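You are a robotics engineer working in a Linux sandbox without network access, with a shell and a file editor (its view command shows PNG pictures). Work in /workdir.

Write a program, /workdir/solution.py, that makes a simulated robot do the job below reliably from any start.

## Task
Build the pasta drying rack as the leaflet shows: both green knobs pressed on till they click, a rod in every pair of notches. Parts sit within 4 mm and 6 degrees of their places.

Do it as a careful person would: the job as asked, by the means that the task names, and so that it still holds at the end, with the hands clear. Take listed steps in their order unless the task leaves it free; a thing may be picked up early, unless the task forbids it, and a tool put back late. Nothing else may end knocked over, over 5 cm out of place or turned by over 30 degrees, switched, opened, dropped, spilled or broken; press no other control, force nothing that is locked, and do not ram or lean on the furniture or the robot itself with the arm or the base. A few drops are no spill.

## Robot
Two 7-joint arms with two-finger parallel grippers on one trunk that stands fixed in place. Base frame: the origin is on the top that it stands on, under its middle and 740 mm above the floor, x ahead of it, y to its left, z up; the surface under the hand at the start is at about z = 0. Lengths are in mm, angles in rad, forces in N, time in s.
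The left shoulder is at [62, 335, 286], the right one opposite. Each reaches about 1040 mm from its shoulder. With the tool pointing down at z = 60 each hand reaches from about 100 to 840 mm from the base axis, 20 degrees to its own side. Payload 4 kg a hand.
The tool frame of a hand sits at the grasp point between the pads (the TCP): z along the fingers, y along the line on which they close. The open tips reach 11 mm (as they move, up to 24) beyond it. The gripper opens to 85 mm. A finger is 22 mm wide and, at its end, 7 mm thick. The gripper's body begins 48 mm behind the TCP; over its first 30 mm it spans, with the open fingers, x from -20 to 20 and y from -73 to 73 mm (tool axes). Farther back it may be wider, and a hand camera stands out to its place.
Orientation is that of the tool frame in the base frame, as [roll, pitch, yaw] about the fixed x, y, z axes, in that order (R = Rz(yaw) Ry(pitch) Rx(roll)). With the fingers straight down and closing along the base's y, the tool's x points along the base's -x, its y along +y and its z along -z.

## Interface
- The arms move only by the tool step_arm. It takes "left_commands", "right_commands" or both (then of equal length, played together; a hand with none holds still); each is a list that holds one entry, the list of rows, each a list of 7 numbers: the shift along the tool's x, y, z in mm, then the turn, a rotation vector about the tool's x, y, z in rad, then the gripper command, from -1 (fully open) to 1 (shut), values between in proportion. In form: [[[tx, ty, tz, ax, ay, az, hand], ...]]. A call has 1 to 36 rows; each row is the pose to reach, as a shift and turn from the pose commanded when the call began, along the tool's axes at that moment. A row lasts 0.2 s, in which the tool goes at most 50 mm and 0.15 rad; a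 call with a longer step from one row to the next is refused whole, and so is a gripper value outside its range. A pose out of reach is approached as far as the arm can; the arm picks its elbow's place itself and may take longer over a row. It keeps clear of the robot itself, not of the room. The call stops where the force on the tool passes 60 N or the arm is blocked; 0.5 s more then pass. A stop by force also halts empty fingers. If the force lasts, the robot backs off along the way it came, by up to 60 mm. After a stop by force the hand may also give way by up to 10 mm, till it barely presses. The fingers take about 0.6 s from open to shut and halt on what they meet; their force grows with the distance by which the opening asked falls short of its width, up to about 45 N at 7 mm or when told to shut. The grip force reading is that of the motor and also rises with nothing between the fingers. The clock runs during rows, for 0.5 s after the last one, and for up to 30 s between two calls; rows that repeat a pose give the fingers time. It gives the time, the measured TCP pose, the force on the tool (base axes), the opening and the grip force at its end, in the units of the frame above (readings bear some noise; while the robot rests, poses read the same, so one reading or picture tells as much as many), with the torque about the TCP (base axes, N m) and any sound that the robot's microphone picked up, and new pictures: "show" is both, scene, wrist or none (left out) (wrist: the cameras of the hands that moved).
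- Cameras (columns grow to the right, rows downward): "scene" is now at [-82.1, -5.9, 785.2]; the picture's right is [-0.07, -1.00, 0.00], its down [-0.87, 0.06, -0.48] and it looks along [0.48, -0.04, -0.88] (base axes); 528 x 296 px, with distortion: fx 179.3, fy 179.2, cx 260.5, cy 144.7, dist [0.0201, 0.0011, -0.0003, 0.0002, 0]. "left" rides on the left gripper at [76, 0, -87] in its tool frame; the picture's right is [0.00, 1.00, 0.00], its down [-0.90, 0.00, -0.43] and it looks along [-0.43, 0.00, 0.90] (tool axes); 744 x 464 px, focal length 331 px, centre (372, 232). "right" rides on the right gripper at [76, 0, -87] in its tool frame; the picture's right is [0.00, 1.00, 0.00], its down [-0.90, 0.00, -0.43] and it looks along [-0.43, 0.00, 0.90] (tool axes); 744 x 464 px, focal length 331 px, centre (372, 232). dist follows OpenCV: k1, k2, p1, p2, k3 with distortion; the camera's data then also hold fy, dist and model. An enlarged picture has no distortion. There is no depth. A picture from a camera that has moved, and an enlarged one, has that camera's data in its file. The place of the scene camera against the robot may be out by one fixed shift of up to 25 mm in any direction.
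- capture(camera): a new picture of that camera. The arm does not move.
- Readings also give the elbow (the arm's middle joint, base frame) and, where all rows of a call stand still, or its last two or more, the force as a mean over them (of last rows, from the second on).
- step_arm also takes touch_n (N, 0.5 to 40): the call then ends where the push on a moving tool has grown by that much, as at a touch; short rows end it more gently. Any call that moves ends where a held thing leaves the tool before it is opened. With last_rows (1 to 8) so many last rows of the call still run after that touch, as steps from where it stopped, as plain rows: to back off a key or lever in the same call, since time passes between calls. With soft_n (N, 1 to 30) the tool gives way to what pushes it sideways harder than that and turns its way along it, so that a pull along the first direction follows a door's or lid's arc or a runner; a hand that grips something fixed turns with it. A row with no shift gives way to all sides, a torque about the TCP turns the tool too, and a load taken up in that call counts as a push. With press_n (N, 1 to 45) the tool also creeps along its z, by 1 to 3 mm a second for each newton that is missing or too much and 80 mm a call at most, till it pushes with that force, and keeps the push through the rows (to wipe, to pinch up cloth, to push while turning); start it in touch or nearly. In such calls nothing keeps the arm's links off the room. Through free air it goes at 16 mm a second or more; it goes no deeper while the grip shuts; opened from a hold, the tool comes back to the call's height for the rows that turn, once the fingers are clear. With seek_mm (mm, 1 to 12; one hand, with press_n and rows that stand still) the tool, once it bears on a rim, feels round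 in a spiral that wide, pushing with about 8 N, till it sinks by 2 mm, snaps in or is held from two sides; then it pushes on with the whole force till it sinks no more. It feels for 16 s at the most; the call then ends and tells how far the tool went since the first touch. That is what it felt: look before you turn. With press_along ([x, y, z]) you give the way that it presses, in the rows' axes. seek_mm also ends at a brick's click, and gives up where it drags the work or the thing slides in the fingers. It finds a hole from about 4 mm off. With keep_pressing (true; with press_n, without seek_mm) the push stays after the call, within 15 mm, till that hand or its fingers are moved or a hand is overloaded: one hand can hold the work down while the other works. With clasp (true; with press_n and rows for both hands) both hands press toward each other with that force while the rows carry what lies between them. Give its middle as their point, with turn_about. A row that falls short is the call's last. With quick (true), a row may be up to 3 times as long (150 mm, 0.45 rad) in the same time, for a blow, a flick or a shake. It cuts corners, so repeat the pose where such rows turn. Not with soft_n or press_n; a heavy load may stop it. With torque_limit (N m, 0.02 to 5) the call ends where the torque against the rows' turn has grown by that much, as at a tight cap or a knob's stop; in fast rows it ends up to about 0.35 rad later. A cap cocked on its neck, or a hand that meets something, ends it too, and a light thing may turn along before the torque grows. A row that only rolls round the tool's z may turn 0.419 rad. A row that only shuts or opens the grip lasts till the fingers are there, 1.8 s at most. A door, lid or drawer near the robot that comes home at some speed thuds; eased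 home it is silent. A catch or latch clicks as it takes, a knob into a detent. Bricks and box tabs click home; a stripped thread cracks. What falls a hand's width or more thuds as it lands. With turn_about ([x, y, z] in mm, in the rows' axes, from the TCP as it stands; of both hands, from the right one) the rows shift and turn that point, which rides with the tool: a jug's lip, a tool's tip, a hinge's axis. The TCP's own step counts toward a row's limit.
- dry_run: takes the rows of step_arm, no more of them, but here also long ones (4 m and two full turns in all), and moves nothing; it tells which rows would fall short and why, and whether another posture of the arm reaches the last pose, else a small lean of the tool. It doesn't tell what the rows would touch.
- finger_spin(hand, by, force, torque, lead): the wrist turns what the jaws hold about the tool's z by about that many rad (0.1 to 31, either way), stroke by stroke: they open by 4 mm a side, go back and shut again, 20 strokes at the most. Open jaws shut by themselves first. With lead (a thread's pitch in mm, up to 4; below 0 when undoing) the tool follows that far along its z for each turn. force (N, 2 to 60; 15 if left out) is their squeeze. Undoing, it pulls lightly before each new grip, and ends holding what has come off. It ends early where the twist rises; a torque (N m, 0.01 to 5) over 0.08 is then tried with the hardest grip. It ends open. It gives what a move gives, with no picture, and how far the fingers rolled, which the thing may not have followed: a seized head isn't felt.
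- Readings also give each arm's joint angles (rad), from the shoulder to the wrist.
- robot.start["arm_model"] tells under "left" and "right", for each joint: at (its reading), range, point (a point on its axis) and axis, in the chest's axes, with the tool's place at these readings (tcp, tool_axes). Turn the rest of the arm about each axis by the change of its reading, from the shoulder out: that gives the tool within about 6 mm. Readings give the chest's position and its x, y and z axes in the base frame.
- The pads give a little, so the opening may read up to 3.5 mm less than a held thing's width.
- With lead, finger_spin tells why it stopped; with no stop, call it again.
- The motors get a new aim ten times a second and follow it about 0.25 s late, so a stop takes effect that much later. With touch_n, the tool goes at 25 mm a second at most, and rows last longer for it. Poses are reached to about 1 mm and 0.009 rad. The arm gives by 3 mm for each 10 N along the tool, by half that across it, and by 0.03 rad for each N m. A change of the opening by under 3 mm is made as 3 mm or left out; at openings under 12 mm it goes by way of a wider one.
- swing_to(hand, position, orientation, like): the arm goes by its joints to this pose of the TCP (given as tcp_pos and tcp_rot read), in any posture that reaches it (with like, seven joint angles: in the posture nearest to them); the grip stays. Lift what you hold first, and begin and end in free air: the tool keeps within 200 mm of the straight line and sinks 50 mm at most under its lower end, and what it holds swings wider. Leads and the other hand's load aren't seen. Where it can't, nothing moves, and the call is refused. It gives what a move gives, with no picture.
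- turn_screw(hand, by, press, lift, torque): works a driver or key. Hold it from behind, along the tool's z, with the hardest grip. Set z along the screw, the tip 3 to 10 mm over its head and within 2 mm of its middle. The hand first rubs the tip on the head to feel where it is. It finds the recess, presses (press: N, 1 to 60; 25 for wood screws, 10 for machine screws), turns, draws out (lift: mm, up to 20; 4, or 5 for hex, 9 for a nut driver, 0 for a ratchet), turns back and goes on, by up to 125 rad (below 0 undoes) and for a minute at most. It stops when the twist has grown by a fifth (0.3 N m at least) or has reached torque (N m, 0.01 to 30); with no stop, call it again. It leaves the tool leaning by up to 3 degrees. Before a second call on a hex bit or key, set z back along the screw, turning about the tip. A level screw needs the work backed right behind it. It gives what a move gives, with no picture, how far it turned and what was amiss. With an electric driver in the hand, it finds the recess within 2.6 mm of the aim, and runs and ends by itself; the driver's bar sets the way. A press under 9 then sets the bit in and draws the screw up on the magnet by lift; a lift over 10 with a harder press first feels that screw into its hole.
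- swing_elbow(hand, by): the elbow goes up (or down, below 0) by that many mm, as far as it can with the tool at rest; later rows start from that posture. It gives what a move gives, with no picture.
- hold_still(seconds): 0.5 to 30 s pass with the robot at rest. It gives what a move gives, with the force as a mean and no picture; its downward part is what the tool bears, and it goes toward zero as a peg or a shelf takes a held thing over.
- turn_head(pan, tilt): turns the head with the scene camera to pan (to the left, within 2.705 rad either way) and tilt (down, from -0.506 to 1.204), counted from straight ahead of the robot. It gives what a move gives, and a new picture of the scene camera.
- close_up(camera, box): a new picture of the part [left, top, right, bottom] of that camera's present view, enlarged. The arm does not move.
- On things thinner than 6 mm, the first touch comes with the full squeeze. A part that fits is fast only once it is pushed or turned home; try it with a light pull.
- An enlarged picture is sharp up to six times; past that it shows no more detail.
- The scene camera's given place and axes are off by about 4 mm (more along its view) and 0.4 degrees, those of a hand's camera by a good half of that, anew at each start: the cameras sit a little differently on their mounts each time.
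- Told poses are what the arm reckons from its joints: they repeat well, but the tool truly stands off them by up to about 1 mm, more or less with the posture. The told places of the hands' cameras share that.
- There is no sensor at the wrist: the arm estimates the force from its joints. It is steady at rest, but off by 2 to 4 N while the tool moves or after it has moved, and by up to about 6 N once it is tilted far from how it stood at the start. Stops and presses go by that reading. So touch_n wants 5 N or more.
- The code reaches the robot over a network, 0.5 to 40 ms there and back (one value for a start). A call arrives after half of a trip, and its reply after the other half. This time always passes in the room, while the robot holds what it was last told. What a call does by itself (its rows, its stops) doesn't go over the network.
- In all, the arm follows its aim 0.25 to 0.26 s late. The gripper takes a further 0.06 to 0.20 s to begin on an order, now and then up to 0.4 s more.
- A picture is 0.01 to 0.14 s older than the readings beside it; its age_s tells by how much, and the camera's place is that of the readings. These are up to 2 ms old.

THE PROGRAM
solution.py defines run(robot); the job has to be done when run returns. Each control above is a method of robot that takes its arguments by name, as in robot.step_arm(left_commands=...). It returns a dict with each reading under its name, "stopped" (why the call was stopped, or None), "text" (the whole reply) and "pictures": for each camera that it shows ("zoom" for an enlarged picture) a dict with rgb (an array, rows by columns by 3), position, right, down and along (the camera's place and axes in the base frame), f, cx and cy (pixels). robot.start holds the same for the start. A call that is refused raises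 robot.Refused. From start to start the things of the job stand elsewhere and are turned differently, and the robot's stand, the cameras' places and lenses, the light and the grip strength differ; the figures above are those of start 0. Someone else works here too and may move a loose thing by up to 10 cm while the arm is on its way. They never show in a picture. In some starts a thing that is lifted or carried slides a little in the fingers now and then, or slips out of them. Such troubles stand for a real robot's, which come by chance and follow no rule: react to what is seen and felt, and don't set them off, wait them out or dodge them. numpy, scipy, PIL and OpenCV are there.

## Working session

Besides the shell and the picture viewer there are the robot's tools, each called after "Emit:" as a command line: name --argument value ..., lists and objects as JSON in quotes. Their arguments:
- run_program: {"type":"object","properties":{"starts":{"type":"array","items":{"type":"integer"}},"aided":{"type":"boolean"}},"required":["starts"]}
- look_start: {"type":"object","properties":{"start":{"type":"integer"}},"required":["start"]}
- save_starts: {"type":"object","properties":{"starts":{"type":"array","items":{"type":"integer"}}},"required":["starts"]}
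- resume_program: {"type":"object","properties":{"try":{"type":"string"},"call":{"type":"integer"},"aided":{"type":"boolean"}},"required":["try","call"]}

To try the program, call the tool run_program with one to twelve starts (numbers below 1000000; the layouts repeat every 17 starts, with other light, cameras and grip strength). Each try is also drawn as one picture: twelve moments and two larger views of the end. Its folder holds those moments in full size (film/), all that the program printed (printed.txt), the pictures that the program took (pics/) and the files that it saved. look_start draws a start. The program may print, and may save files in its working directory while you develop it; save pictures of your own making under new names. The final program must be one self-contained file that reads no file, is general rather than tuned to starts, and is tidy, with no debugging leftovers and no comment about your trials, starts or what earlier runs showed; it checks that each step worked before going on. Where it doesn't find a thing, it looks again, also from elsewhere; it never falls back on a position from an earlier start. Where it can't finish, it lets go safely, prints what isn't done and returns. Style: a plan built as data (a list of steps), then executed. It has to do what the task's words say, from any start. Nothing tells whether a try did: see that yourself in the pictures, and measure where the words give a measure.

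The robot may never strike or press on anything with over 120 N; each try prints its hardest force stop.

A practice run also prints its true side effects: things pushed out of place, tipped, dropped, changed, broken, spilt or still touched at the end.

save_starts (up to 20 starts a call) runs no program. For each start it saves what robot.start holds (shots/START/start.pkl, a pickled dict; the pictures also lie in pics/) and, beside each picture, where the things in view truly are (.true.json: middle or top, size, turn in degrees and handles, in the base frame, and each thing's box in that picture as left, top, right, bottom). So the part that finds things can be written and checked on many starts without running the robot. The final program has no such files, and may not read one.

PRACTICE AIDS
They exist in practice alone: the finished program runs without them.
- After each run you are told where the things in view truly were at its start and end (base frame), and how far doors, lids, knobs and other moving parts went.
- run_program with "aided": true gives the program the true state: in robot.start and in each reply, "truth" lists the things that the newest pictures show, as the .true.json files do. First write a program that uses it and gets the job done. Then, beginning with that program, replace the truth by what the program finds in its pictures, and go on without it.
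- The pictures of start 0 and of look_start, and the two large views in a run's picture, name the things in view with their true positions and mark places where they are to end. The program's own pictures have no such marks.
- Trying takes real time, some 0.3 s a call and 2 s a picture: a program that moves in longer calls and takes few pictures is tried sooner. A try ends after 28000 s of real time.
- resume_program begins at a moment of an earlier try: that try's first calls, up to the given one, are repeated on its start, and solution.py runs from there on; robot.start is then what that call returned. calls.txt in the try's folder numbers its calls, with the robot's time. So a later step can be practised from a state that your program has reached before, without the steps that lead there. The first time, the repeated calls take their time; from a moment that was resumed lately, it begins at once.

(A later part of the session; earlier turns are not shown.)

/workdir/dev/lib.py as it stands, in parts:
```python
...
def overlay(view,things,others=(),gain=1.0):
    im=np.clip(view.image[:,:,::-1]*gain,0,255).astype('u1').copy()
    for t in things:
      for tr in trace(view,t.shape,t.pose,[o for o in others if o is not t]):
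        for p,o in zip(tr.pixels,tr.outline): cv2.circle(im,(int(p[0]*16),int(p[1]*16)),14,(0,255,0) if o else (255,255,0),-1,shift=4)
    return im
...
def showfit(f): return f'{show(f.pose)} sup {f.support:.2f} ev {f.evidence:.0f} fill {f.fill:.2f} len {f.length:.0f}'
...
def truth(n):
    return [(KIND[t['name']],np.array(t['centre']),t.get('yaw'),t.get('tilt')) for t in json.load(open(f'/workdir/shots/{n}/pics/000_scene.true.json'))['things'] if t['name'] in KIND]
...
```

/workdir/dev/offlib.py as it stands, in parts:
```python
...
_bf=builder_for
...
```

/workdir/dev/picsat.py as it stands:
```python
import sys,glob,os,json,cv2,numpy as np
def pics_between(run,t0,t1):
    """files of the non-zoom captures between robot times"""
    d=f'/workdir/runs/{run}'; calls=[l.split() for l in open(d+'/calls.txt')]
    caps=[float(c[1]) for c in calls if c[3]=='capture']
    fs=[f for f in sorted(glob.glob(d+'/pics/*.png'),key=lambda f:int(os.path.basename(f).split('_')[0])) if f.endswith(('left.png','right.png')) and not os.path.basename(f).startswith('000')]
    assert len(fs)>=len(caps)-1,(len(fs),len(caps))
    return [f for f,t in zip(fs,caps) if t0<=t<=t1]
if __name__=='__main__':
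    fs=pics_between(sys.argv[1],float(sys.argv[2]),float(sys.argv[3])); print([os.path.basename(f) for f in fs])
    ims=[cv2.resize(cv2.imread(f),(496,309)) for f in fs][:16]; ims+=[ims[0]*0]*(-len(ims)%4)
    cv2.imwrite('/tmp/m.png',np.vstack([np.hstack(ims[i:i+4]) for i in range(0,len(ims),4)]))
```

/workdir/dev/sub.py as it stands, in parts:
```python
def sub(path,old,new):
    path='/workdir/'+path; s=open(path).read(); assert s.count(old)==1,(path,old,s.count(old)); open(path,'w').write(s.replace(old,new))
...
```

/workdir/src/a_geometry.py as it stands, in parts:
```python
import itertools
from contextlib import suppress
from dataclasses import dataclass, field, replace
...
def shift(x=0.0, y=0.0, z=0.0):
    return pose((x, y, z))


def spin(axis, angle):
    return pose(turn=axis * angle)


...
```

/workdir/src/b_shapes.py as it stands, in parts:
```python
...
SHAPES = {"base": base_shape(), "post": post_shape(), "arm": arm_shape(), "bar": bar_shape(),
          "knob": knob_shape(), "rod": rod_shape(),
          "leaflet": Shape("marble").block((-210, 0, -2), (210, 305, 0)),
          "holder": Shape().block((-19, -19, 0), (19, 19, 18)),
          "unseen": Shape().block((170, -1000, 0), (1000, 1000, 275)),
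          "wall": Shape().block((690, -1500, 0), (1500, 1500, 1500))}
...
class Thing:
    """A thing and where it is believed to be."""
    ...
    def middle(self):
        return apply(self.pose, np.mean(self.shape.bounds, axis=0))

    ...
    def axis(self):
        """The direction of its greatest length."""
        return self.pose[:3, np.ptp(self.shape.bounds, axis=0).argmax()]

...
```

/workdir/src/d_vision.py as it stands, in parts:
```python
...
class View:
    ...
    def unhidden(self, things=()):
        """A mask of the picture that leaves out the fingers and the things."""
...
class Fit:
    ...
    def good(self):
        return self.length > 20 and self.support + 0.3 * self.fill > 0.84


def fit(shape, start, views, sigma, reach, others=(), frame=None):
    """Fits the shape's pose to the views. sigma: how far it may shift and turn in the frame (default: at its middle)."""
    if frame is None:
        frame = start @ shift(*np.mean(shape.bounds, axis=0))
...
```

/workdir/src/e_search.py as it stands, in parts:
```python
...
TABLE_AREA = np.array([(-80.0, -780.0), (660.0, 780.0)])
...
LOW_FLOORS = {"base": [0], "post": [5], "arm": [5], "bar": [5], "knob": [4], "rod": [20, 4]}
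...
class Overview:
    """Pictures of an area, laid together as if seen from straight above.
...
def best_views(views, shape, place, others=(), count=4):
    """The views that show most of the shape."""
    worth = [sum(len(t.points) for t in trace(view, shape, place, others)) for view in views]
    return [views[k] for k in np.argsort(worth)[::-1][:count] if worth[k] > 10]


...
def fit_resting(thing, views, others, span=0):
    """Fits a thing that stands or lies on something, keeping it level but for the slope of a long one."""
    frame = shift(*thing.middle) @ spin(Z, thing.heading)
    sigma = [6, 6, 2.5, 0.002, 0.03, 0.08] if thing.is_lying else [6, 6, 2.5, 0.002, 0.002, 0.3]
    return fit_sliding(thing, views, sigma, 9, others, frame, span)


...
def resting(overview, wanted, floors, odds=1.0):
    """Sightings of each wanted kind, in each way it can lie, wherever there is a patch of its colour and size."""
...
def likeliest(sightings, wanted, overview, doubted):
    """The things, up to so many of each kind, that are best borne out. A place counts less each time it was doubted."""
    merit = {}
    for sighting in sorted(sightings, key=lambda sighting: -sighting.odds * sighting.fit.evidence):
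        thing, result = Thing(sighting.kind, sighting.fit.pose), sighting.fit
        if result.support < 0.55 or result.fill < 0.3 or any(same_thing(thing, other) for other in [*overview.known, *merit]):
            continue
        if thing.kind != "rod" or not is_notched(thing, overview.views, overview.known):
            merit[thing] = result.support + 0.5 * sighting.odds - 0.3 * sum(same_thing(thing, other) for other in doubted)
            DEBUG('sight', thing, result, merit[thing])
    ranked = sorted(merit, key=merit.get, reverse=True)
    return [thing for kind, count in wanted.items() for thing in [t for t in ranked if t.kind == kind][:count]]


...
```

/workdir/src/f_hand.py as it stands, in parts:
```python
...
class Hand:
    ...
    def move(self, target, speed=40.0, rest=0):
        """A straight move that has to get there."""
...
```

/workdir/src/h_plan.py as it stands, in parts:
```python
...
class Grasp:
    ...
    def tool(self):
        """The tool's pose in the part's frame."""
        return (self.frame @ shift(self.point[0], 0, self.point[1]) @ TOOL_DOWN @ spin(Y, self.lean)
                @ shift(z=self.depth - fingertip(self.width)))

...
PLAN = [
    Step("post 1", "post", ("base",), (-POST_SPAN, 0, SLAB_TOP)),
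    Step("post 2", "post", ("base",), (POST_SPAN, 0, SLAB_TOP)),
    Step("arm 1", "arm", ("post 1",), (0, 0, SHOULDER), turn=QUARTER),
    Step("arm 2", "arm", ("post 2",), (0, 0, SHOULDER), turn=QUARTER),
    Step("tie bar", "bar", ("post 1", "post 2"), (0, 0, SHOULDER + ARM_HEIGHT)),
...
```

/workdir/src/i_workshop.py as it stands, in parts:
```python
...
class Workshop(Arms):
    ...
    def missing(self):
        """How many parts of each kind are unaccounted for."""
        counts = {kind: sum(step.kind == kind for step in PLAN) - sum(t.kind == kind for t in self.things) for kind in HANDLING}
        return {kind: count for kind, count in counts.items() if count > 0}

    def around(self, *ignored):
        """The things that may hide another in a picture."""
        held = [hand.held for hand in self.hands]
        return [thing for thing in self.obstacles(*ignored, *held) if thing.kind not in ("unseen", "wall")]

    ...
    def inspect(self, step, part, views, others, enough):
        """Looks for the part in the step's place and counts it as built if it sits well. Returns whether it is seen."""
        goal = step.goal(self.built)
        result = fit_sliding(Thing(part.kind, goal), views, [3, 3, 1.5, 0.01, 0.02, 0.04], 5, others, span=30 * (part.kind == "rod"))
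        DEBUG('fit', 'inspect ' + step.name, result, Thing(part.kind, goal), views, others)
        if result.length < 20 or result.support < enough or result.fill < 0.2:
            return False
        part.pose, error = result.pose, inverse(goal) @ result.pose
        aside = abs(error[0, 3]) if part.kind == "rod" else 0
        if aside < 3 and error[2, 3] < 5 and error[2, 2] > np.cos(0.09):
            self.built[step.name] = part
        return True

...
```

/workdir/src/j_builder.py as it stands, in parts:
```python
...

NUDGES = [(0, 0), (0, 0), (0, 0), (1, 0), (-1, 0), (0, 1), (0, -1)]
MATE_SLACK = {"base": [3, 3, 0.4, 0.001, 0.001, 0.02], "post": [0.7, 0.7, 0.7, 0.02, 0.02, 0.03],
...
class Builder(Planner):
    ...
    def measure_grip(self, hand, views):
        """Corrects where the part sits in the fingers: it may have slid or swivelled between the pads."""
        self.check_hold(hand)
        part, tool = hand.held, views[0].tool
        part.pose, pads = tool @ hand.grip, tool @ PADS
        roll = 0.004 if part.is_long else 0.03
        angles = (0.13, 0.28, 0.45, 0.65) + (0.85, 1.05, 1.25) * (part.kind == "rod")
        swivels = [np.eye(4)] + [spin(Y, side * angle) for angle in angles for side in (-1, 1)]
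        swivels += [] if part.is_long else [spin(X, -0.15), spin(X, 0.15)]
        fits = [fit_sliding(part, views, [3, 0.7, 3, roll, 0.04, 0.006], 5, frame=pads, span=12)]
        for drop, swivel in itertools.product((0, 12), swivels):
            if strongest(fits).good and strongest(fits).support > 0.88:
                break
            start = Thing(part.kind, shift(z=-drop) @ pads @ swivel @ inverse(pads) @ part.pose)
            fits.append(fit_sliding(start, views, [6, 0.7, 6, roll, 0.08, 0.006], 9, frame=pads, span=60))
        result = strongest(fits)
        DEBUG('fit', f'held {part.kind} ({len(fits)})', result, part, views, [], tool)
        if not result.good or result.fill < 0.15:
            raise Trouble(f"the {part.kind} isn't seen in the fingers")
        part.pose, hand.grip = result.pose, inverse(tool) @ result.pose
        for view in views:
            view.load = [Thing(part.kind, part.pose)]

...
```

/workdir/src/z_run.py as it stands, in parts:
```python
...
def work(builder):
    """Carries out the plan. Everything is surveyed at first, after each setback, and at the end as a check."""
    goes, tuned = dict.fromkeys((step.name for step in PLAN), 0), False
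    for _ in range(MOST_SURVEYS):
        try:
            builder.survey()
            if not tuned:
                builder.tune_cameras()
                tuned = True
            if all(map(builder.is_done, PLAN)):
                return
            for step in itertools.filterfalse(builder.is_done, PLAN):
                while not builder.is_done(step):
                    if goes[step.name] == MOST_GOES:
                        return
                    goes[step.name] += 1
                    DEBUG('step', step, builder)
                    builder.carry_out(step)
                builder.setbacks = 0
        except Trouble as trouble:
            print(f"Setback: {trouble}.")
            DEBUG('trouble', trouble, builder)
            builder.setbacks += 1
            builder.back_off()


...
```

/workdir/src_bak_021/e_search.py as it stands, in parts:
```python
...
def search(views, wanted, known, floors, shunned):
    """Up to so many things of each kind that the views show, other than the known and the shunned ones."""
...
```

View /tmp/m.png

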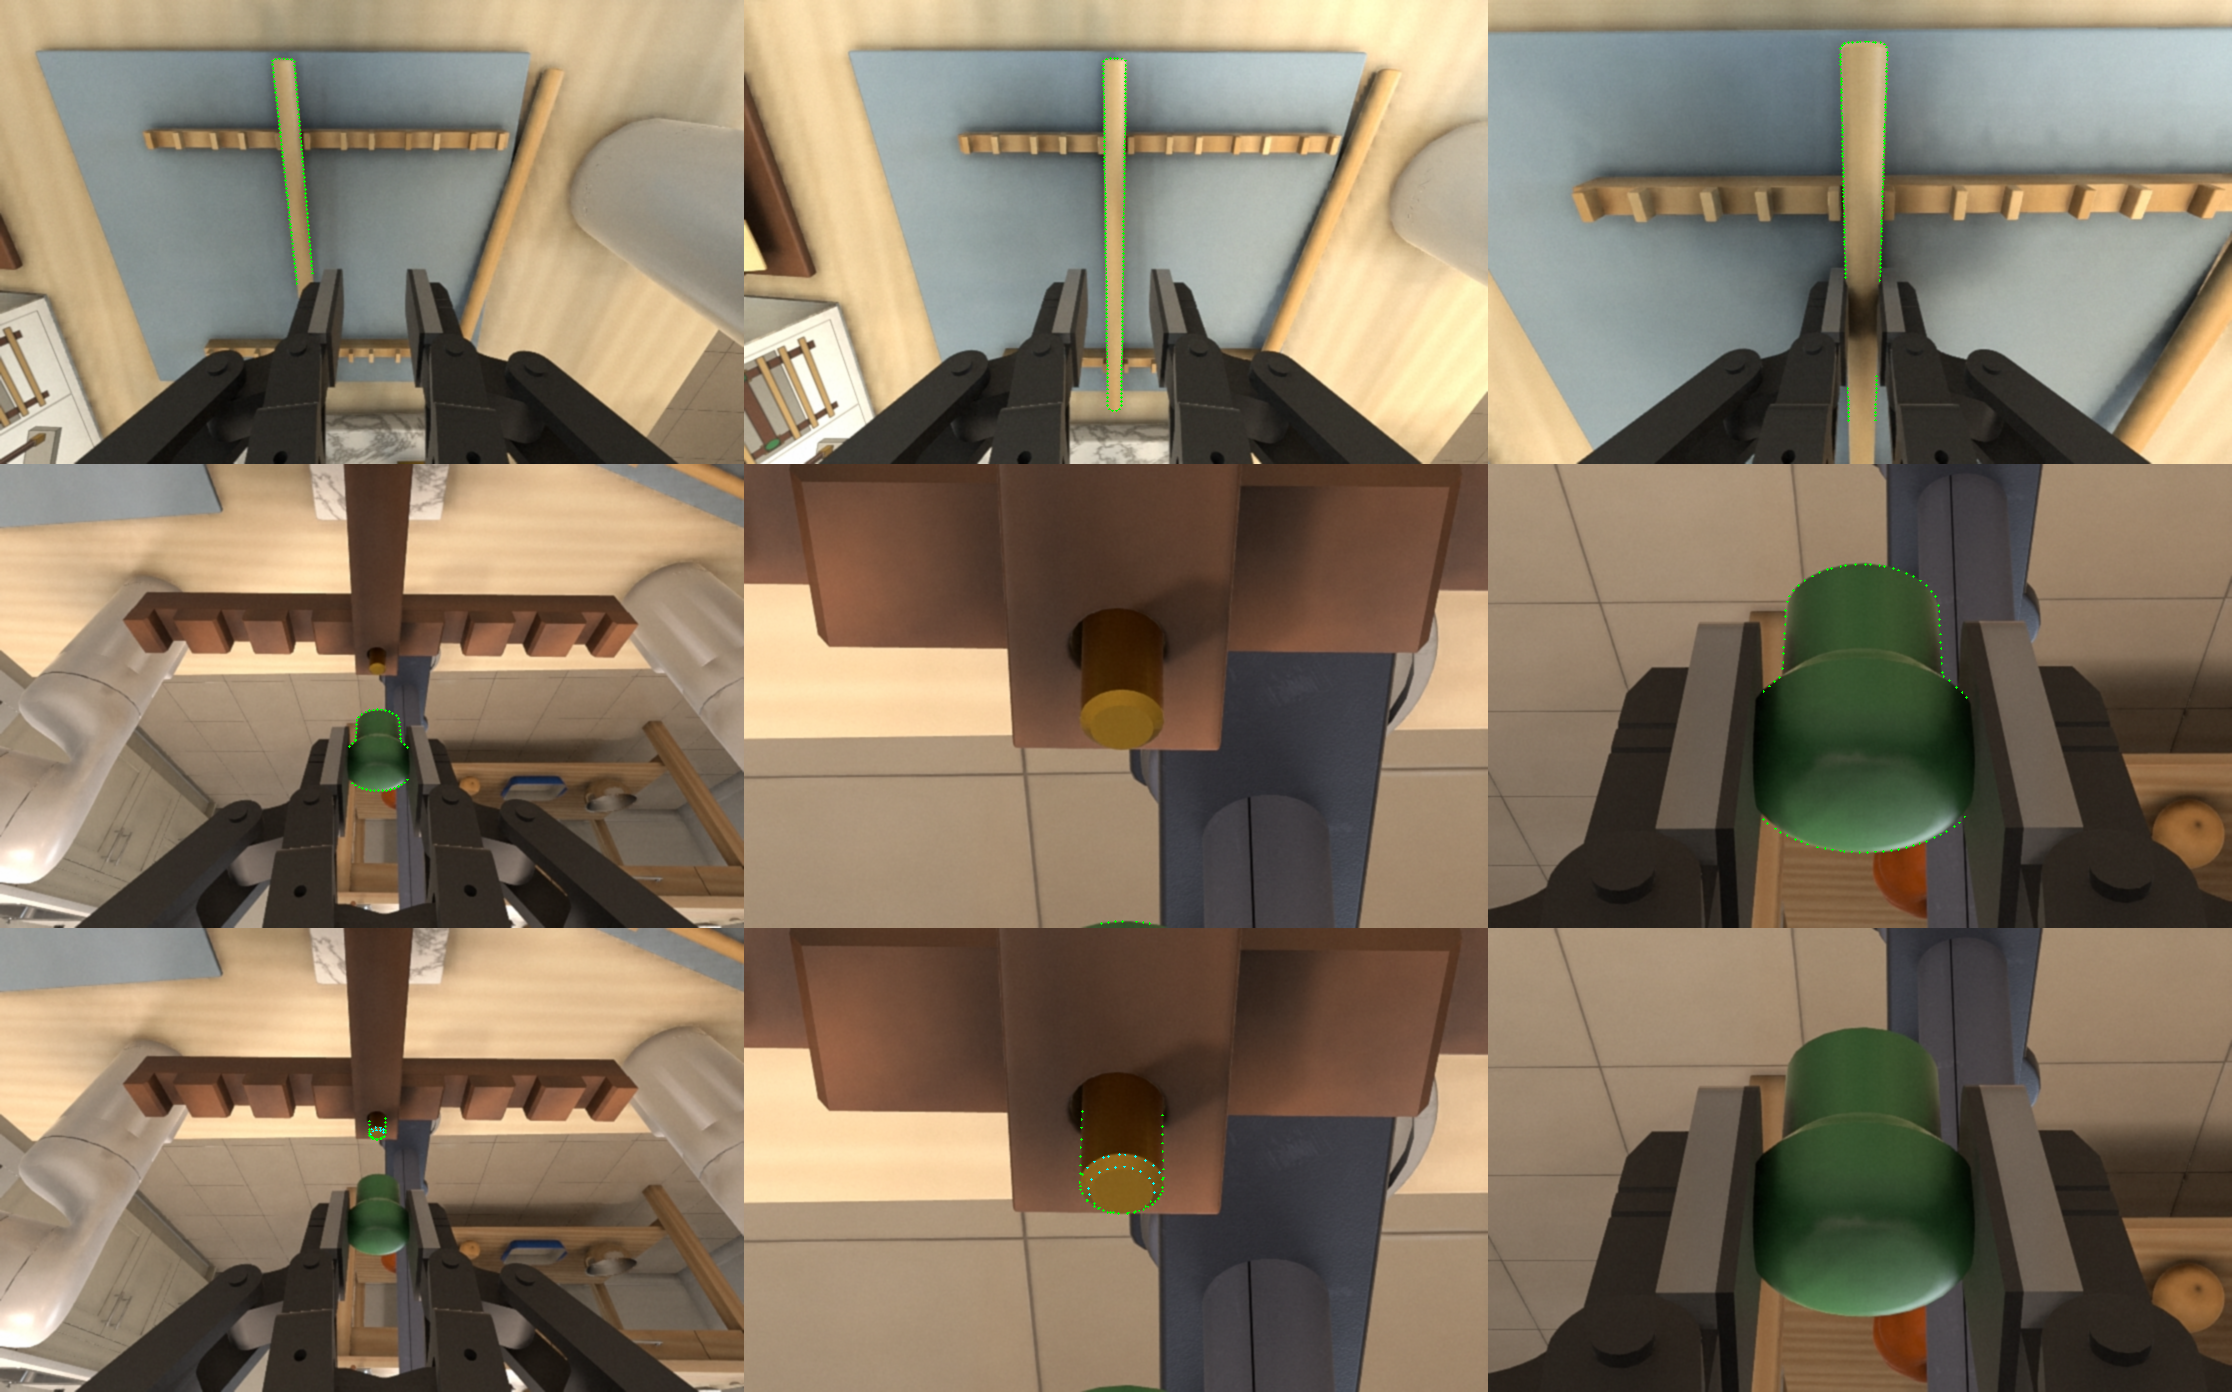

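```bash
cd /workdir && grep "fit held arm" runs/022_start64/log.txt | grep "fill 0.0" | cut -c1-200; python3 - <<'E'
exec(open('dev/sub.py').read())
sub('src/d_vision.py','''        return self.length > 20 and self.support + 0.3 * self.fill > 0.84
''','''        return self.length > 20 and self.support + 0.3 * self.fill > 0.84

    def is_off_colour(self, least):
        """Whether the fill is under the least. A long outline that is all but complete makes up for that."""
        return self.fill < least and not (self.length > 100 and self.support > 0.93)
''')
sub('src/e_search.py','result.support < 0.55 or result.fill < 0.3 or','result.support < 0.55 or result.is_off_colour(0.3) or')
sub('src/i_workshop.py','result.fill < 0.2:','result.is_off_colour(0.2):')
sub('src/j_builder.py','result.fill < 0.15:','result.is_off_colour(0.15):')
sub('src/j_builder.py','NUDGES = [(0, 0), (0, 0), (0, 0), (1, 0), (-1, 0), (0, 1), (0, -1)]','NUDGES = [(0, 0)] * 3 + [(np.cos(k * np.pi / 3), np.sin(k * np.pi / 3)) for k in (0, 2, 4, 1, 3, 5)]')
sub('src/z_run.py','except Trouble as trouble:','except (Trouble, ValueError) as trouble:')
sub('src/a_geometry.py','import itertools\n','''"""Builds the pasta drying rack.

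PLAN lists the leaflet's steps. The hand cameras survey the table and find each part by fitting its
shape to the pictures. For each step a hand takes a part, measures how it sits in the fingers and
where its seat is, lowers it by touch, and looks whether it is in place; the knobs are pressed till
they click. After a setback the hands back off, everything is surveyed anew, and the plan goes on.
"""
import itertools
''')
E
python3 - <<'E'
import glob,re
for f in sorted(glob.glob('/workdir/runs/0[12][0-9]_start*/log.txt')):
    run=f.split('/')[-2]
    if int(run[:3])<19: continue
    for l in open(f):
        m=re.search(r' sup (\S+) fill (\S+).* len (\d+)',l)
        if m and float(m[1])>0.88 and float(m[2])<0.3 and 'leaflet' not in l: print(run,l[:150].strip())
E
cat dev/debug.py | head -80
```

```text
[ 410.6]   fit held arm (19) [336.7  92.8  11.6] rpy[-180.    29.  -164.8] sup 0.87 fill 0.01 found 410 miss 28 len 438 #31 moved [-7.2  0.9 37. ] rpy[  0.1 -29.   -0.1] spread [0.09 0.27 0.14] grip [
019_start17 [ 441.7]   fit mate post [296.9  32.3  21. ] rpy[-0.1  0.1 94.5] sup 0.99 fill 0.10 ev 212 len 123 #44 moved [ 0.2 -0.   1.3] rpy[-0.1 -0.2 -0.3] spre
019_start19 [ 328.7]   fit mate post [311.6 124.4  22. ] rpy[-0.   0.  96.8] sup 0.93 fill 0.15 ev 354 len 232 #30 moved [ 0.7 -0.1  0.5] rpy[-0. -0.  0.] spread
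019_start23 [ 327.2]   fit mate post [221.3  60.9  23.2] rpy[  0.1  -0.2 171. ] sup 1.00 fill 0.08 ev 329 len 156 #30 moved [0.8 0.  0.6] rpy[ 0.1 -0.2  0.2] spre
019_start28 [ 520.9]   fit mate post [284.7  19.9  21.9] rpy[ -0.1  -0.  101.4] sup 0.89 fill 0.14 ev 263 len 211 #48 moved [-1.  -0.1  1. ] rpy[ 0.  -0.  -1.5] s
020_start36 [ 330.9]   fit mate post [311.1 125.5  22.3] rpy[-0.1 -0.  97.1] sup 0.96 fill 0.17 found 445 miss 27 len 251 #32 moved [0.1 0.5 0.2] rpy[-0.2 -0.  -0
020_start42 [ 487.9]   fit mate post [248.7 -31.4  22.4] rpy[-0.1 -0.1 11.6] sup 0.95 fill 0.24 found 306 miss 22 len 155 #39 moved [ 0.3 -0.1  1.2] rpy[-0.  -0.
020_start45 [ 482.4]   fit mate post [284.   20.7  22.8] rpy[  0.    0.  100.9] sup 0.98 fill 0.09 found 323 miss 5 len 157 #40 moved [0.2 0.2 1. ] rpy[ 0.2  0.
021_start53 [ 667.9]   fit held knob (1) [508.7 -79.7   9.6] rpy[-79.7 -15.3  39.7] sup 1.00 fill 0.27 found 105 miss 0 len 105 #66 moved [ 0.6  0.7 -0.2] rpy[ 1.
021_start54 [ 383.6]   fit mate post [248.4  -0.3  22. ] rpy[-0.2  0.1 22.2] sup 1.00 fill 0.23 found 1194 miss 17 len 527 #25 moved [-0.8  0.5  0.2] rpy[0.2 0.1
021_start57 [ 470.4]   fit mate post [221.2  61.6  22.3] rpy[ -0.1  -0.  171. ] sup 0.96 fill 0.16 found 349 miss 14 len 217 #47 moved [0.1 0.1 0.1] rpy[-0.   0.
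022_start60 [ 464.5]   fit mate post [183.8  -9.   23.2] rpy[-0.2  0.1  5. ] sup 1.00 fill 0.13 found 326 miss 1 len 156 #46 moved [ 0.2 -0.   1. ] rpy[ 0.  -0.2
022_start63 [1311.6]   fit held knob (1) [95.8 75.   8.3] rpy[-76.6 -14.7 -85.6] sup 0.99 fill 0.28 found 107 miss 2 len 109 #112 moved [-0.8  1.3  0.1] rpy[4.2 0
022_start64 [ 650.1]   fit mate post [351.   63.   22.8] rpy[-0.1 -0.  89.9] sup 0.96 fill 0.21 found 332 miss 12 len 208 #52 moved [-0.8  0.1  0.9] rpy[-0.2 -0.
023_start67 [ 343.8]   fit mate post [190.6 236.   23.1] rpy[-0.1 -0.1  5. ] sup 0.99 fill 0.10 found 209 miss 4 len 124 #32 moved [ 0. -0.  1.] rpy[-0.  -0.  -0.
023_start70 [ 351.5]   fit mate post [309.9 125.2  22.5] rpy[-0.  -0.1 96.8] sup 0.96 fill 0.22 found 291 miss 17 len 187 #32 moved [ 0.6 -0.   0.2] rpy[-0.1 -0.1
023_start74 [ 352.6]   fit mate post [223.5  62.8  22.8] rpy[ -0.1   0.  171. ] sup 0.99 fill 0.11 found 213 miss 1 len 125 #32 moved [0.1 0.  0.8] rpy[-0.  -0.
023_start74 [ 606.4]   fit examine rod [ 290.4 -293.8   24.8] rpy[ 0.  -0.2 82.3] sup 0.98 fill 0.24 found 757 miss 17 len 774 #68 moved [ 0.5 -1.1 -1.1] rpy[0.
023_start74 [ 613.5]   fit held rod (1) [ 290.2 -294.2   27.2] rpy[ -0.3  -0.1 -97.6] sup 1.00 fill 0.26 found 169 miss 0 len 169 #69 moved [ 0.8 -0.2  1.8] rpy[
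023_start78 [ 780.4]   fit mate post [162.3 -70.6  22.4] rpy[ -0.1   0.  179.2] sup 0.96 fill 0.08 found 266 miss 17 len 191 #67 moved [ 0.5 -0.   0.9] rpy[-0.  -
025_start87 [ 333.9]   fit mate post [309.9 125.7  22.3] rpy[ 0.1  0.  97. ] sup 0.97 fill 0.18 found 551 miss 19 len 251 #32 moved [-0.   0.   0.9] rpy[-0.2  0.
025_start88 [ 560.0]   fit examine rod [ 259.7 -284.8   25.4] rpy[  0.    0.9 104.6] sup 0.99 fill 0.27 found 802 miss 5 len 807 #67 moved [ 1.5 -0.5 -2. ] rpy[0.
026_start92 [ 456.5]   fit mate post [201.1  30.3  22.7] rpy[  0.1   0.1 177.7] sup 0.99 fill 0.07 found 299 miss 7 len 158 #38 moved [-0.1  0.   0.6] rpy[ 0.1  0
026_start94 [1131.6]   fit examine rod [ 257.4 -260.5   26.1] rpy[ 0.  -0.3 94.1] sup 0.99 fill 0.20 found 777 miss 14 len 791 #118 moved [-1.4 -0.1 -3.9] rpy[0.
026_start94 [1138.5]   fit held rod (1) [ 256.3 -260.7   27.7] rpy[-0.   0.2 93.8] sup 1.00 fill 0.27 found 188 miss 0 len 188 #119 moved [ 0.5 -0.   1.3] rpy[-0.
026_start94 [1234.2]   fit examine rod [ 297.2 -257.6   26.1] rpy[-0.  -0.4 94.1] sup 1.00 fill 0.14 found 791 miss 3 len 795 #133 moved [ 0.9 -0.1 -3.9] rpy[ 0.
026_start94 [1242.5]   fit held rod (1) [ 296.3 -257.6   28. ] rpy[ 0.2  0.1 93.7] sup 1.00 fill 0.11 found 187 miss 0 len 187 #134 moved [ 0.2 -0.1  1.4] rpy[-0.
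026_start94 [1351.1]   fit examine rod [ 296.  -257.5   27.4] rpy[-0.   0.1 93.7] sup 1.00 fill 0.14 found 789 miss 0 len 789 #148 moved [-1.4 -1.2  1.4] rpy[ 0.
026_start94 [1357.7]   fit held rod (1) [ 296.2 -257.5   28.1] rpy[ 0.2 -0.1 93.9] sup 1.00 fill 0.11 found 190 miss 0 len 190 #149 moved [-0.1  0.1  0.3] rpy[ 0.
026_start94 [1465.7]   fit examine rod [ 296.3 -257.2   26.9] rpy[-0.   0.  93.9] sup 0.98 fill 0.13 found 767 miss 16 len 783 #163 moved [-0.8 -0.9 -1. ] rpy[ 0.
026_start94 [1472.5]   fit held rod (1) [ 297.5 -257.3   27.8] rpy[  0.1   0.  -86. ] sup 0.99 fill 0.26 found 188 miss 3 len 191 #164 moved [-0.3  0.2  0.5] rpy[
026_start95 [ 323.0]   fit mate post [163.  -73.4  22.8] rpy[  0.1  -0.1 178.9] sup 0.96 fill 0.08 found 308 miss 18 len 157 #32 moved [0.4 0.3 0.5] rpy[ 0.2 -0.1
026_start96 [ 483.2]   fit mate post [285.2  19.2  22.3] rpy[ -0.1  -0.  101.6] sup 0.95 fill 0.09 found 205 miss 8 len 123 #42 moved [-0.2  0.1  0.6] rpy[-0.1 -0
026_start98 [ 716.1]   fit mate post [352.6  64.7  22.9] rpy[-0.1 -0.3 89.8] sup 0.97 fill 0.15 found 431 miss 20 len 235 #54 moved [-0.3 -0.8  0.7] rpy[-0.  -0.2
import pickle,time,traceback
np.set_printoptions(precision=2,suppress=True,linewidth=220)
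_S={'t':0,'n':0,'log':open('log.txt','w'),'trouble':[],'b':None}
def _log(*a): print(f"[{_S['t']:6.1f}]",*a,file=_S['log'],flush=True)
def _show(T): return f'{np.round(T[:3,3],1)} rpy{np.round(np.degrees(Rotation.from_matrix(T[:3,:3]).as_euler("xyz")),1)}'
def _fit(f): return 'NONE' if f.pose is None else f'{_show(f.pose)} sup {f.support:.2f} fill {f.fill:.2f} found {f.found:.0f} miss {f.missed:.0f} len {f.length:.0f}'
def _overlay(view,thing,others):
    im=np.clip(view.image[:,:,::-1],0,255).astype('u1').copy()
    for tr in trace(view,thing.shape,thing.pose,others):
        for p,o in zip(tr.pixels,tr.outline): cv2.circle(im,(int(p[0]*16),int(p[1]*16)),16,(0,255,0) if o else (255,255,0),-1,shift=4)
    return im
def _slim(v):
    d=dict(v.__dict__); d['image']=None; d['gripper']=None; d['source']=(v.source.table,v.source.correction); d['load']=[(t.kind,t.pose) for t in v.load]; return d
def _dump(b):
    hands=[dict(opening=h.opening,held=b.things.index(h.held) if h.held in b.things else None,grip=h.grip,grasp=dict(h.grasp.__dict__) if h.held else None) for h in b.hands]
    pickle.dump(dict(t=_S['t'],hands=hands,things=[(t.kind,t.pose) for t in b.things],built={k:b.things.index(v) for k,v in b.built.items() if v in b.things},cams=[(h.camera.table,h.camera.correction) for h in b.hands],readings={k:v for k,v in b.hands[0].readings.items() if k!='pictures'}),open(f'state_{int(_S["t"]):04d}.pkl','wb'))
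def DEBUG(tag,*a):
    if tag=='reply':
        h,r=a; _S['t']=r['time']
        extra=[l[:260] for l in r['text'].split('\n') if l and not l.startswith(('left_','right_','time','chest','head','left joints','right joints','stops so far'))]
        if extra: _log('   reply',h.name,_show(h.pose),'w',h.width,'F',h.force,extra)
    elif tag=='view': a[0].width=a[1]
    elif tag=='fit':
        name,f=a[:2]; s=''
        if len(a)>2:
            th,views,others=a[2:5]; _S['n']+=1; n=_S['n']
            s=f'#{n} moved {_show(inverse(th.pose)@f.pose)}'
            if len(a)>5: s+=' grip '+_show(inverse(a[5])@f.pose)
            ims=[_overlay(v,Thing(th.kind,f.pose),others) for v in views[:6]] or [np.zeros((8,8,3),'u1')]
            if len(ims)>1:
                ims=[cv2.resize(i,(744,464)) for i in ims]; ims+=[ims[0]*0]*(len(ims)%2); ims=[np.vstack([np.hstack(ims[i:i+2]) for i in range(0,len(ims),2)])]
            cv2.imwrite(f'o{n:03d}.jpg',ims[0],[1,85])
            pickle.dump((name,th.kind,th.pose,f.pose,[_slim(v) for v in views],[(o.kind,o.pose) for o in others]),open(f'o{n:03d}.pkl','wb'))
        _log('  fit',name,_fit(f),s)
    elif tag=='sight': _log('  sight',a[0].kind,_fit(a[1]),f'merit {a[2]:.2f}')
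    elif tag=='things': _log('things',[(t.kind,t.middle.round().astype(int).tolist()) for t in a[0].things],'missing',a[0].missing(),'built',list(a[0].built))
    elif tag=='cameras':
        b=a[0].built['base']; _log('cameras',[np.r_[h.camera.correction[:3,3],turn_of(h.camera.correction)*1000].round(1).tolist() for h in a[0].hands],_show(b.pose),[round(judge(b.shape,b.pose,[v],a[0].around(b)).support,2) for v in a[1][len(a[0].views):]])
    elif tag=='route':
        if len(a[1])>2: _log('   route',a[0].name,a[0].arm.forward(a[1])[0][:,:3,3].round().tolist())
    elif tag=='choice':
        c=a[0]; _log(f'  choice {c.hand.name} cost {c.cost:.1f} thing {c.thing.middle.round()} grasp {c.grasp.point} lean {c.grasp.lean} tool {_show(c.path[-2])} setdown {c.rest is not None} q {c.joints}')
    elif tag=='insert':
        step,h,seat,short=a; _log(f'  insert {step.name} short {short:.1f} rel {_show(inverse(seat)@h.pose@h.grip)} F {h.force}')
    elif tag=='setdown': _log('  setdown',_show(a[1]))
    elif tag=='step':
        _log('STEP',a[0].name,f'cpu {time.process_time():.0f}'); _dump(a[1])
    elif tag=='trouble':
        _log('TROUBLE',repr(a[0]),[f'{f.name}:{f.lineno}' for f in traceback.extract_tb(a[0].__traceback__)][1:]); _S['trouble'].append(a[0]); _dump(a[1])
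        if len(_S['trouble'])>=_CUT[0] or _S['t']>_CUT[1]: raise _Cut
    else: _log(tag,*a)
class _Cut(Exception): pass
_CUT=[12,2600]
_run=run
def run(robot):
    try: _run(robot)
    except _Cut: print('cut off')
    except Exception: _log(traceback.format_exc()); raise
    _log('END cpu',time.process_time())
```

```bash
cd /workdir && cat > /tmp/q7.py <<'E'
__name__='x'
exec(open('/workdir/dev/offlib.py').read())
import shutil
for n in range(int(sys.argv[1]),int(sys.argv[2])):
    old=_bf(n); t0=time.time(); f=f'/workdir/dev/cache_{n}.pkl'; shutil.copy(f,f+'.bak')
    new=_bf(n,False); shutil.move(f+'.bak',f)
    d=[(t.kind,round(min([np.linalg.norm(t.middle-o.middle) for o in old.things if o.kind==t.kind]),1)) for t in new.things]
    print(n,f'{time.time()-t0:.0f}s',len(old.things),len(new.things),[x for x in d if x[1]>3],new.missing(),flush=True)
E
export OMP_NUM_THREADS=1; (python3 /tmp/q7.py 0 9 > /tmp/a1.out 2>&1 &); python3 /tmp/q7.py 9 17 > /tmp/a2.out 2>&1; sleep 30; cat /tmp/a1.out /tmp/a2.out
```

```text
0 28s 18 18 [] {}
1 30s 18 18 [] {}
2 31s 18 18 [] {}
3 28s 18 18 [] {}
4 28s 18 18 [('holder', np.float64(3.2))] {}
5 27s 18 18 [] {}
6 25s 18 18 [] {}
7 30s 18 18 [('holder', np.float64(6.2))] {}
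8 30s 18 18 [('holder', np.float64(5.9))] {}
9 28s 18 16 [] {'post': 1}
10 31s 18 18 [] {}
11 28s 18 18 [] {}
12 28s 18 18 [] {}
13 29s 18 18 [('knob', np.float64(5.2)), ('holder', np.float64(4.1))] {}
14 27s 18 16 [('holder', np.float64(4.5))] {'post': 1}
15 30s 18 18 [] {}
16 29s 18 18 [] {}
```

```bash
cd /workdir && cat > /tmp/q8.py <<'E'
__name__='x'
exec(open('/workdir/dev/offlib.py').read())
import shutil
S=[]
def DEBUG(tag,*a):
    if tag=='sight' and a[0].kind=='post': print('   sight',a[0].middle.round(),showfit(a[1]))
_p=Overview.patches
def patches(self,colour,heights,length,width,count):
    r=_p(self,colour,heights,length,width,count)
    if colour=='walnut' and length<30 and len(heights)==3: print('  patches',np.round(r).tolist())
    return r
Overview.patches=patches
n=int(sys.argv[1]); f=f'/workdir/dev/cache_{n}.pkl'; shutil.copy(f,f+'.bak')
print([t for t in truth(n) if t[0] in('post','base')])
new=_bf(n,False); print(new.missing())
_i=Overview.__init__
def init(self,views,known=(),area=TABLE_AREA):
    _i(self,views,known,area); self.open=[v.unhidden(known) for v in views]
Overview.__init__=init
new=_bf(n,False); print(new.missing())
shutil.move(f+'.bak',f)
E
export OMP_NUM_THREADS=1; (python3 /tmp/q8.py 9 > /tmp/a1.out 2>&1 &); python3 /tmp/q8.py 14 > /tmp/a2.out 2>&1; sleep 8; cat /tmp/a1.out /tmp/a2.out
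```

```text
[('base', array([290.,   1.,  26.]), -175.0, 0), ('post', array([455., 425., 133.]), -90.0, 0), ('post', array([455., 350., 133.]), -90.0, 0)]
  patches [[452.0, 425.0, 0.0], [452.0, 352.0, 0.0], [470.0, 410.0, 0.0]]
  patches [[452.0, 425.0, 0.0], [452.0, 352.0, 0.0], [445.0, 375.0, 0.0], [305.0, 248.0, 0.0], [458.0, 400.0, 0.0]]
   sight [454. 424. 134.] [454.07 424.21   9.35] rpy[ 0.05 -0.1  -0.05] sup 0.76 ev 627 fill 0.72 len 1166
{'post': 1}
  patches [[452.0, 425.0, 0.0], [452.0, 352.0, 0.0], [470.0, 410.0, 0.0]]
  patches [[452.0, 425.0, 0.0], [452.0, 352.0, 0.0], [445.0, 375.0, 0.0], [305.0, 248.0, 0.0], [458.0, 400.0, 0.0]]
   sight [454. 424. 134.] [454.07 424.21   9.35] rpy[ 0.05 -0.1  -0.05] sup 0.76 ev 627 fill 0.72 len 1166
{'post': 1}
[('base', array([ 316., -139.,   26.]), 4.0, 0), ('post', array([468., 334., 133.]), -93.0, 0), ('post', array([464., 260., 133.]), -93.0, 0)]
  patches [[465.0, 262.0, 0.0], [470.0, 332.0, 0.0], [458.0, 235.0, 0.0], [460.0, 288.0, 0.0]]
  patches [[465.0, 262.0, 0.0], [468.0, 335.0, 0.0], [458.0, 238.0, 0.0], [460.0, 285.0, 0.0]]
   sight [464. 263. 128.] [463.64 263.48   3.48] rpy[-0.    0.11 -1.94] sup 0.70 ev 742 fill 0.66 len 1007
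{'post': 1}
  patches [[465.0, 262.0, 0.0], [470.0, 332.0, 0.0], [458.0, 235.0, 0.0], [460.0, 288.0, 0.0]]
  patches [[465.0, 262.0, 0.0], [468.0, 335.0, 0.0], [458.0, 238.0, 0.0], [460.0, 285.0, 0.0]]
   sight [464. 263. 128.] [463.64 263.48   3.48] rpy[-0.    0.11 -1.94] sup 0.70 ev 742 fill 0.66 len 1007
{'post': 1}
```

```bash
cd /workdir && for f in runs/02[0-6]_start*/log.txt; do echo $(basename $(dirname $f)) $(awk '/STEP/{exit} / things /{print}' $f | sed 's/.*missing//' | cut -c1-40 | tr '\n' '|') $(awk '/ things /{exit} /sight post/{print}' $f | sed 's/.*sup //' | cut -c1-5 | tr '\n' ' '); done | awk '{print}' | grep -v "^[0-9_a-z]* {} built \['base'\]| 0.[89]. 0.[89].$" | cut -c1-160
cat > /tmp/q9.py <<'E'
__name__='x'
exec(open('/workdir/dev/offlib.py').read())
n=int(sys.argv[1]); b=_bf(n); print([v.tool[:3,3].round().tolist() for v in b.views])
b.things=[t for t in b.things if t.kind in('wall','base','leaflet')]
ov=Overview(b.views,b.around()); ims=[]
for s in resting(ov,{'post':2},LOW_FLOORS):
    th=Thing('post',s.fit.pose)
    if th.axis[2]>0.9: print(th.middle.round(),showfit(s.fit))
t=[t for t in truth(n) if t[0]=='post'][1 if n==9 else 0]
P=shift(t[1][0],t[1][1],8)@spin(Z,np.radians(t[2])); vs=best_views(b.views,SHAPES['post'],P,ov.known)
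r=fit_resting(Thing('post',P),vs,ov.known); print('from truth',showfit(r))
cv2.imwrite(f'/tmp/m{n}.png',np.hstack([overlay(v,[Thing('post',r.pose)],ov.known) for v in vs[:3]]))
E
export OMP_NUM_THREADS=1; (python3 /tmp/q9.py 9 > /tmp/a1.out 2>&1 &); python3 /tmp/q9.py 14 > /tmp/a2.out 2>&1; sleep 5; cat /tmp/a1.out /tmp/a2.out; python3 -c "
import cv2,numpy as np; cv2.imwrite('/tmp/m.png',np.vstack([cv2.imread('/tmp/m9.png'),cv2.imread('/tmp/m14.png')]))"
```

```text
020_start29 {} built ['base']| 0.87 0.78
020_start33 {} built ['base']| 0.84 0.73
020_start36 {} built ['base']| 0.81 0.79
020_start44 {} built ['base']| 0.83 0.65
020_start45 {} built ['base']| 0.86 0.76
021_start51 {} built ['base']| 0.76 0.71
021_start53 {} built ['base']| 0.83 0.66
022_start59 {} built ['base']| 0.89 0.79
022_start61 {} built ['base']| 0.76 0.58
022_start62 {} built ['base']| 0.83 0.76
022_start65 {} built ['base']| 0.73 0.68
023_start67 {} built ['base']| 0.88 0.74
023_start68 {} built ['base']| 0.73 0.67
023_start70 {} built ['base']| 0.85 0.77
023_start71 {} built ['base']| 0.79 0.75
023_start76 {} built ['base']| 0.88 0.76
023_start77 {} built ['base']| 0.86 0.77
023_start78 {} built ['base']| {} built ['base']| 0.77 0.69
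025_start78 {} built ['base']| 0.64 0.71
025_start79 {} built ['base']| 0.76 0.76
025_start84 {} built ['base']| 0.82 0.70
025_start85 {} built ['base']| 0.67 0.62
025_start86 {} built ['base']| 0.84 0.76
025_start87 {} built ['base']| 0.86 0.78
025_start88 {} built ['base']| 0.80 0.71
025_start89 {} built ['base']| 0.78 0.66
026_start101 {} built ['base']| 0.86 0.69
026_start90 {} built ['base']| 0.81 0.60
026_start93 {} built ['base']| 0.80 0.61
026_start95 {} built ['base']| 0.86 0.72
026_start96 {} built ['base']| 0.84 0.76
026_start97 {} built ['base']| 0.94 0.76
026_start98 {} built ['base']| 0.75 0.66
026_start99 {} built ['base']| 0.73 0.71
[[400.0, -90.0, 370.0], [249.0, -130.0, 380.0], [399.0, -330.0, 380.0], [409.0, -350.0, 370.0], [300.0, -560.0, 380.0], [299.0, 559.0, 381.0], [409.0, 350.0, 371.0], [399.0, 330.0, 380.0], [250.0, 130.0, 380.0], [400.0, 90.0, 370.0]]
[454. 424. 134.] [454.07 424.21   9.35] rpy[ 0.05 -0.1  -0.05] sup 0.76 ev 627 fill 0.72 len 1166
[453. 426. 130.] [452.66 425.9    5.49] rpy[ 0.03  0.04 10.02] sup 0.56 ev 17 fill 0.74 len 1148
[453. 427. 127.] [452.73 427.17   2.61] rpy[-0.04 -0.02 63.54] sup 0.42 ev -160 fill 0.62 len 1218
[451. 353. 128.] [450.94 352.7    3.17] rpy[ 0.05 -0.04 -6.31] sup 0.49 ev 59 fill 0.61 len 1150
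[448. 354. 128.] [448.29 353.72   3.03] rpy[ 0.    0.02 25.48] sup 0.42 ev -187 fill 0.58 len 1249
[453. 349. 133.] [452.94 349.31   8.46] rpy[ 0.14 -0.02 67.69] sup 0.35 ev -123 fill 0.59 len 1115
[469. 402. 129.] [469.29 402.19   4.59] rpy[ -0.03   0.06 -18.19] sup 0.42 ev -96 fill 0.59 len 1415
[468. 414. 130.] [468.44 414.04   5.36] rpy[ 0.03 -0.   39.85] sup 0.39 ev -153 fill 0.52 len 1410
[467. 405. 128.] [467.37 405.12   3.37] rpy[ 0.02  0.01 87.12] sup 0.31 ev -88 fill 0.56 len 1264
from truth [453.92 349.08   9.25] rpy[  0.02  -0.09 -88.47] sup 0.63 ev 248 fill 0.59 len 1129
[[400.0, -91.0, 370.0], [250.0, -130.0, 380.0], [400.0, -331.0, 381.0], [410.0, -350.0, 370.0], [300.0, -560.0, 380.0], [301.0, 559.0, 381.0], [410.0, 349.0, 371.0], [400.0, 329.0, 381.0], [250.0, 130.0, 381.0], [400.0, 90.0, 371.0]]
[464. 263. 128.] [463.64 263.48   3.48] rpy[-0.    0.11 -1.94] sup 0.70 ev 742 fill 0.66 len 1007
[463. 266. 129.] [463.29 266.23   4.18] rpy[ 0.04  0.08 32.77] sup 0.53 ev -110 fill 0.60 len 986
[464. 256. 129.] [464.27 256.14   4.58] rpy[ 0.04  0.05 67.44] sup 0.58 ev 363 fill 0.66 len 1293
[467. 335. 133.] [466.91 334.52   7.95] rpy[-0.05  0.2   5.19] sup 0.58 ev 73 fill 0.76 len 1082
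[467. 335. 133.] [466.92 334.56   8.07] rpy[-0.06  0.19  5.14] sup 0.57 ev 48 fill 0.75 len 1075
[467. 335. 133.] [467.39 335.38   8.73] rpy[ 0.04  0.   50.95] sup 0.51 ev -123 fill 0.70 len 1084
[455. 240. 131.] [454.94 240.23   6.34] rpy[ 0.01 -0.01 -7.98] sup 0.43 ev -36 fill 0.53 len 1121
[452. 239. 129.] [451.85 239.03   4.61] rpy[ 0.01  0.02 23.28] sup 0.28 ev -508 fill 0.50 len 1092
[457. 238. 129.] [456.96 238.38   4.59] rpy[ 0.02 -0.01 67.15] sup 0.44 ev -67 fill 0.60 len 1337
[455. 290. 131.] [454.93 290.     5.89] rpy[ 0.01  0.05 23.61] sup 0.34 ev -525 fill 0.54 len 1115
[455. 290. 130.] [454.91 289.94   5.18] rpy[ 0.01  0.06 23.66] sup 0.33 ev -532 fill 0.54 len 1101
[454. 288. 130.] [454.24 287.66   4.98] rpy[ 0.01  0.04 32.  ] sup 0.29 ev -344 fill 0.52 len 1019
from truth [466.8  334.7    8.49] rpy[ -0.18  -0.05 -86.37] sup 0.57 ev 73 fill 0.74 len 1099
```

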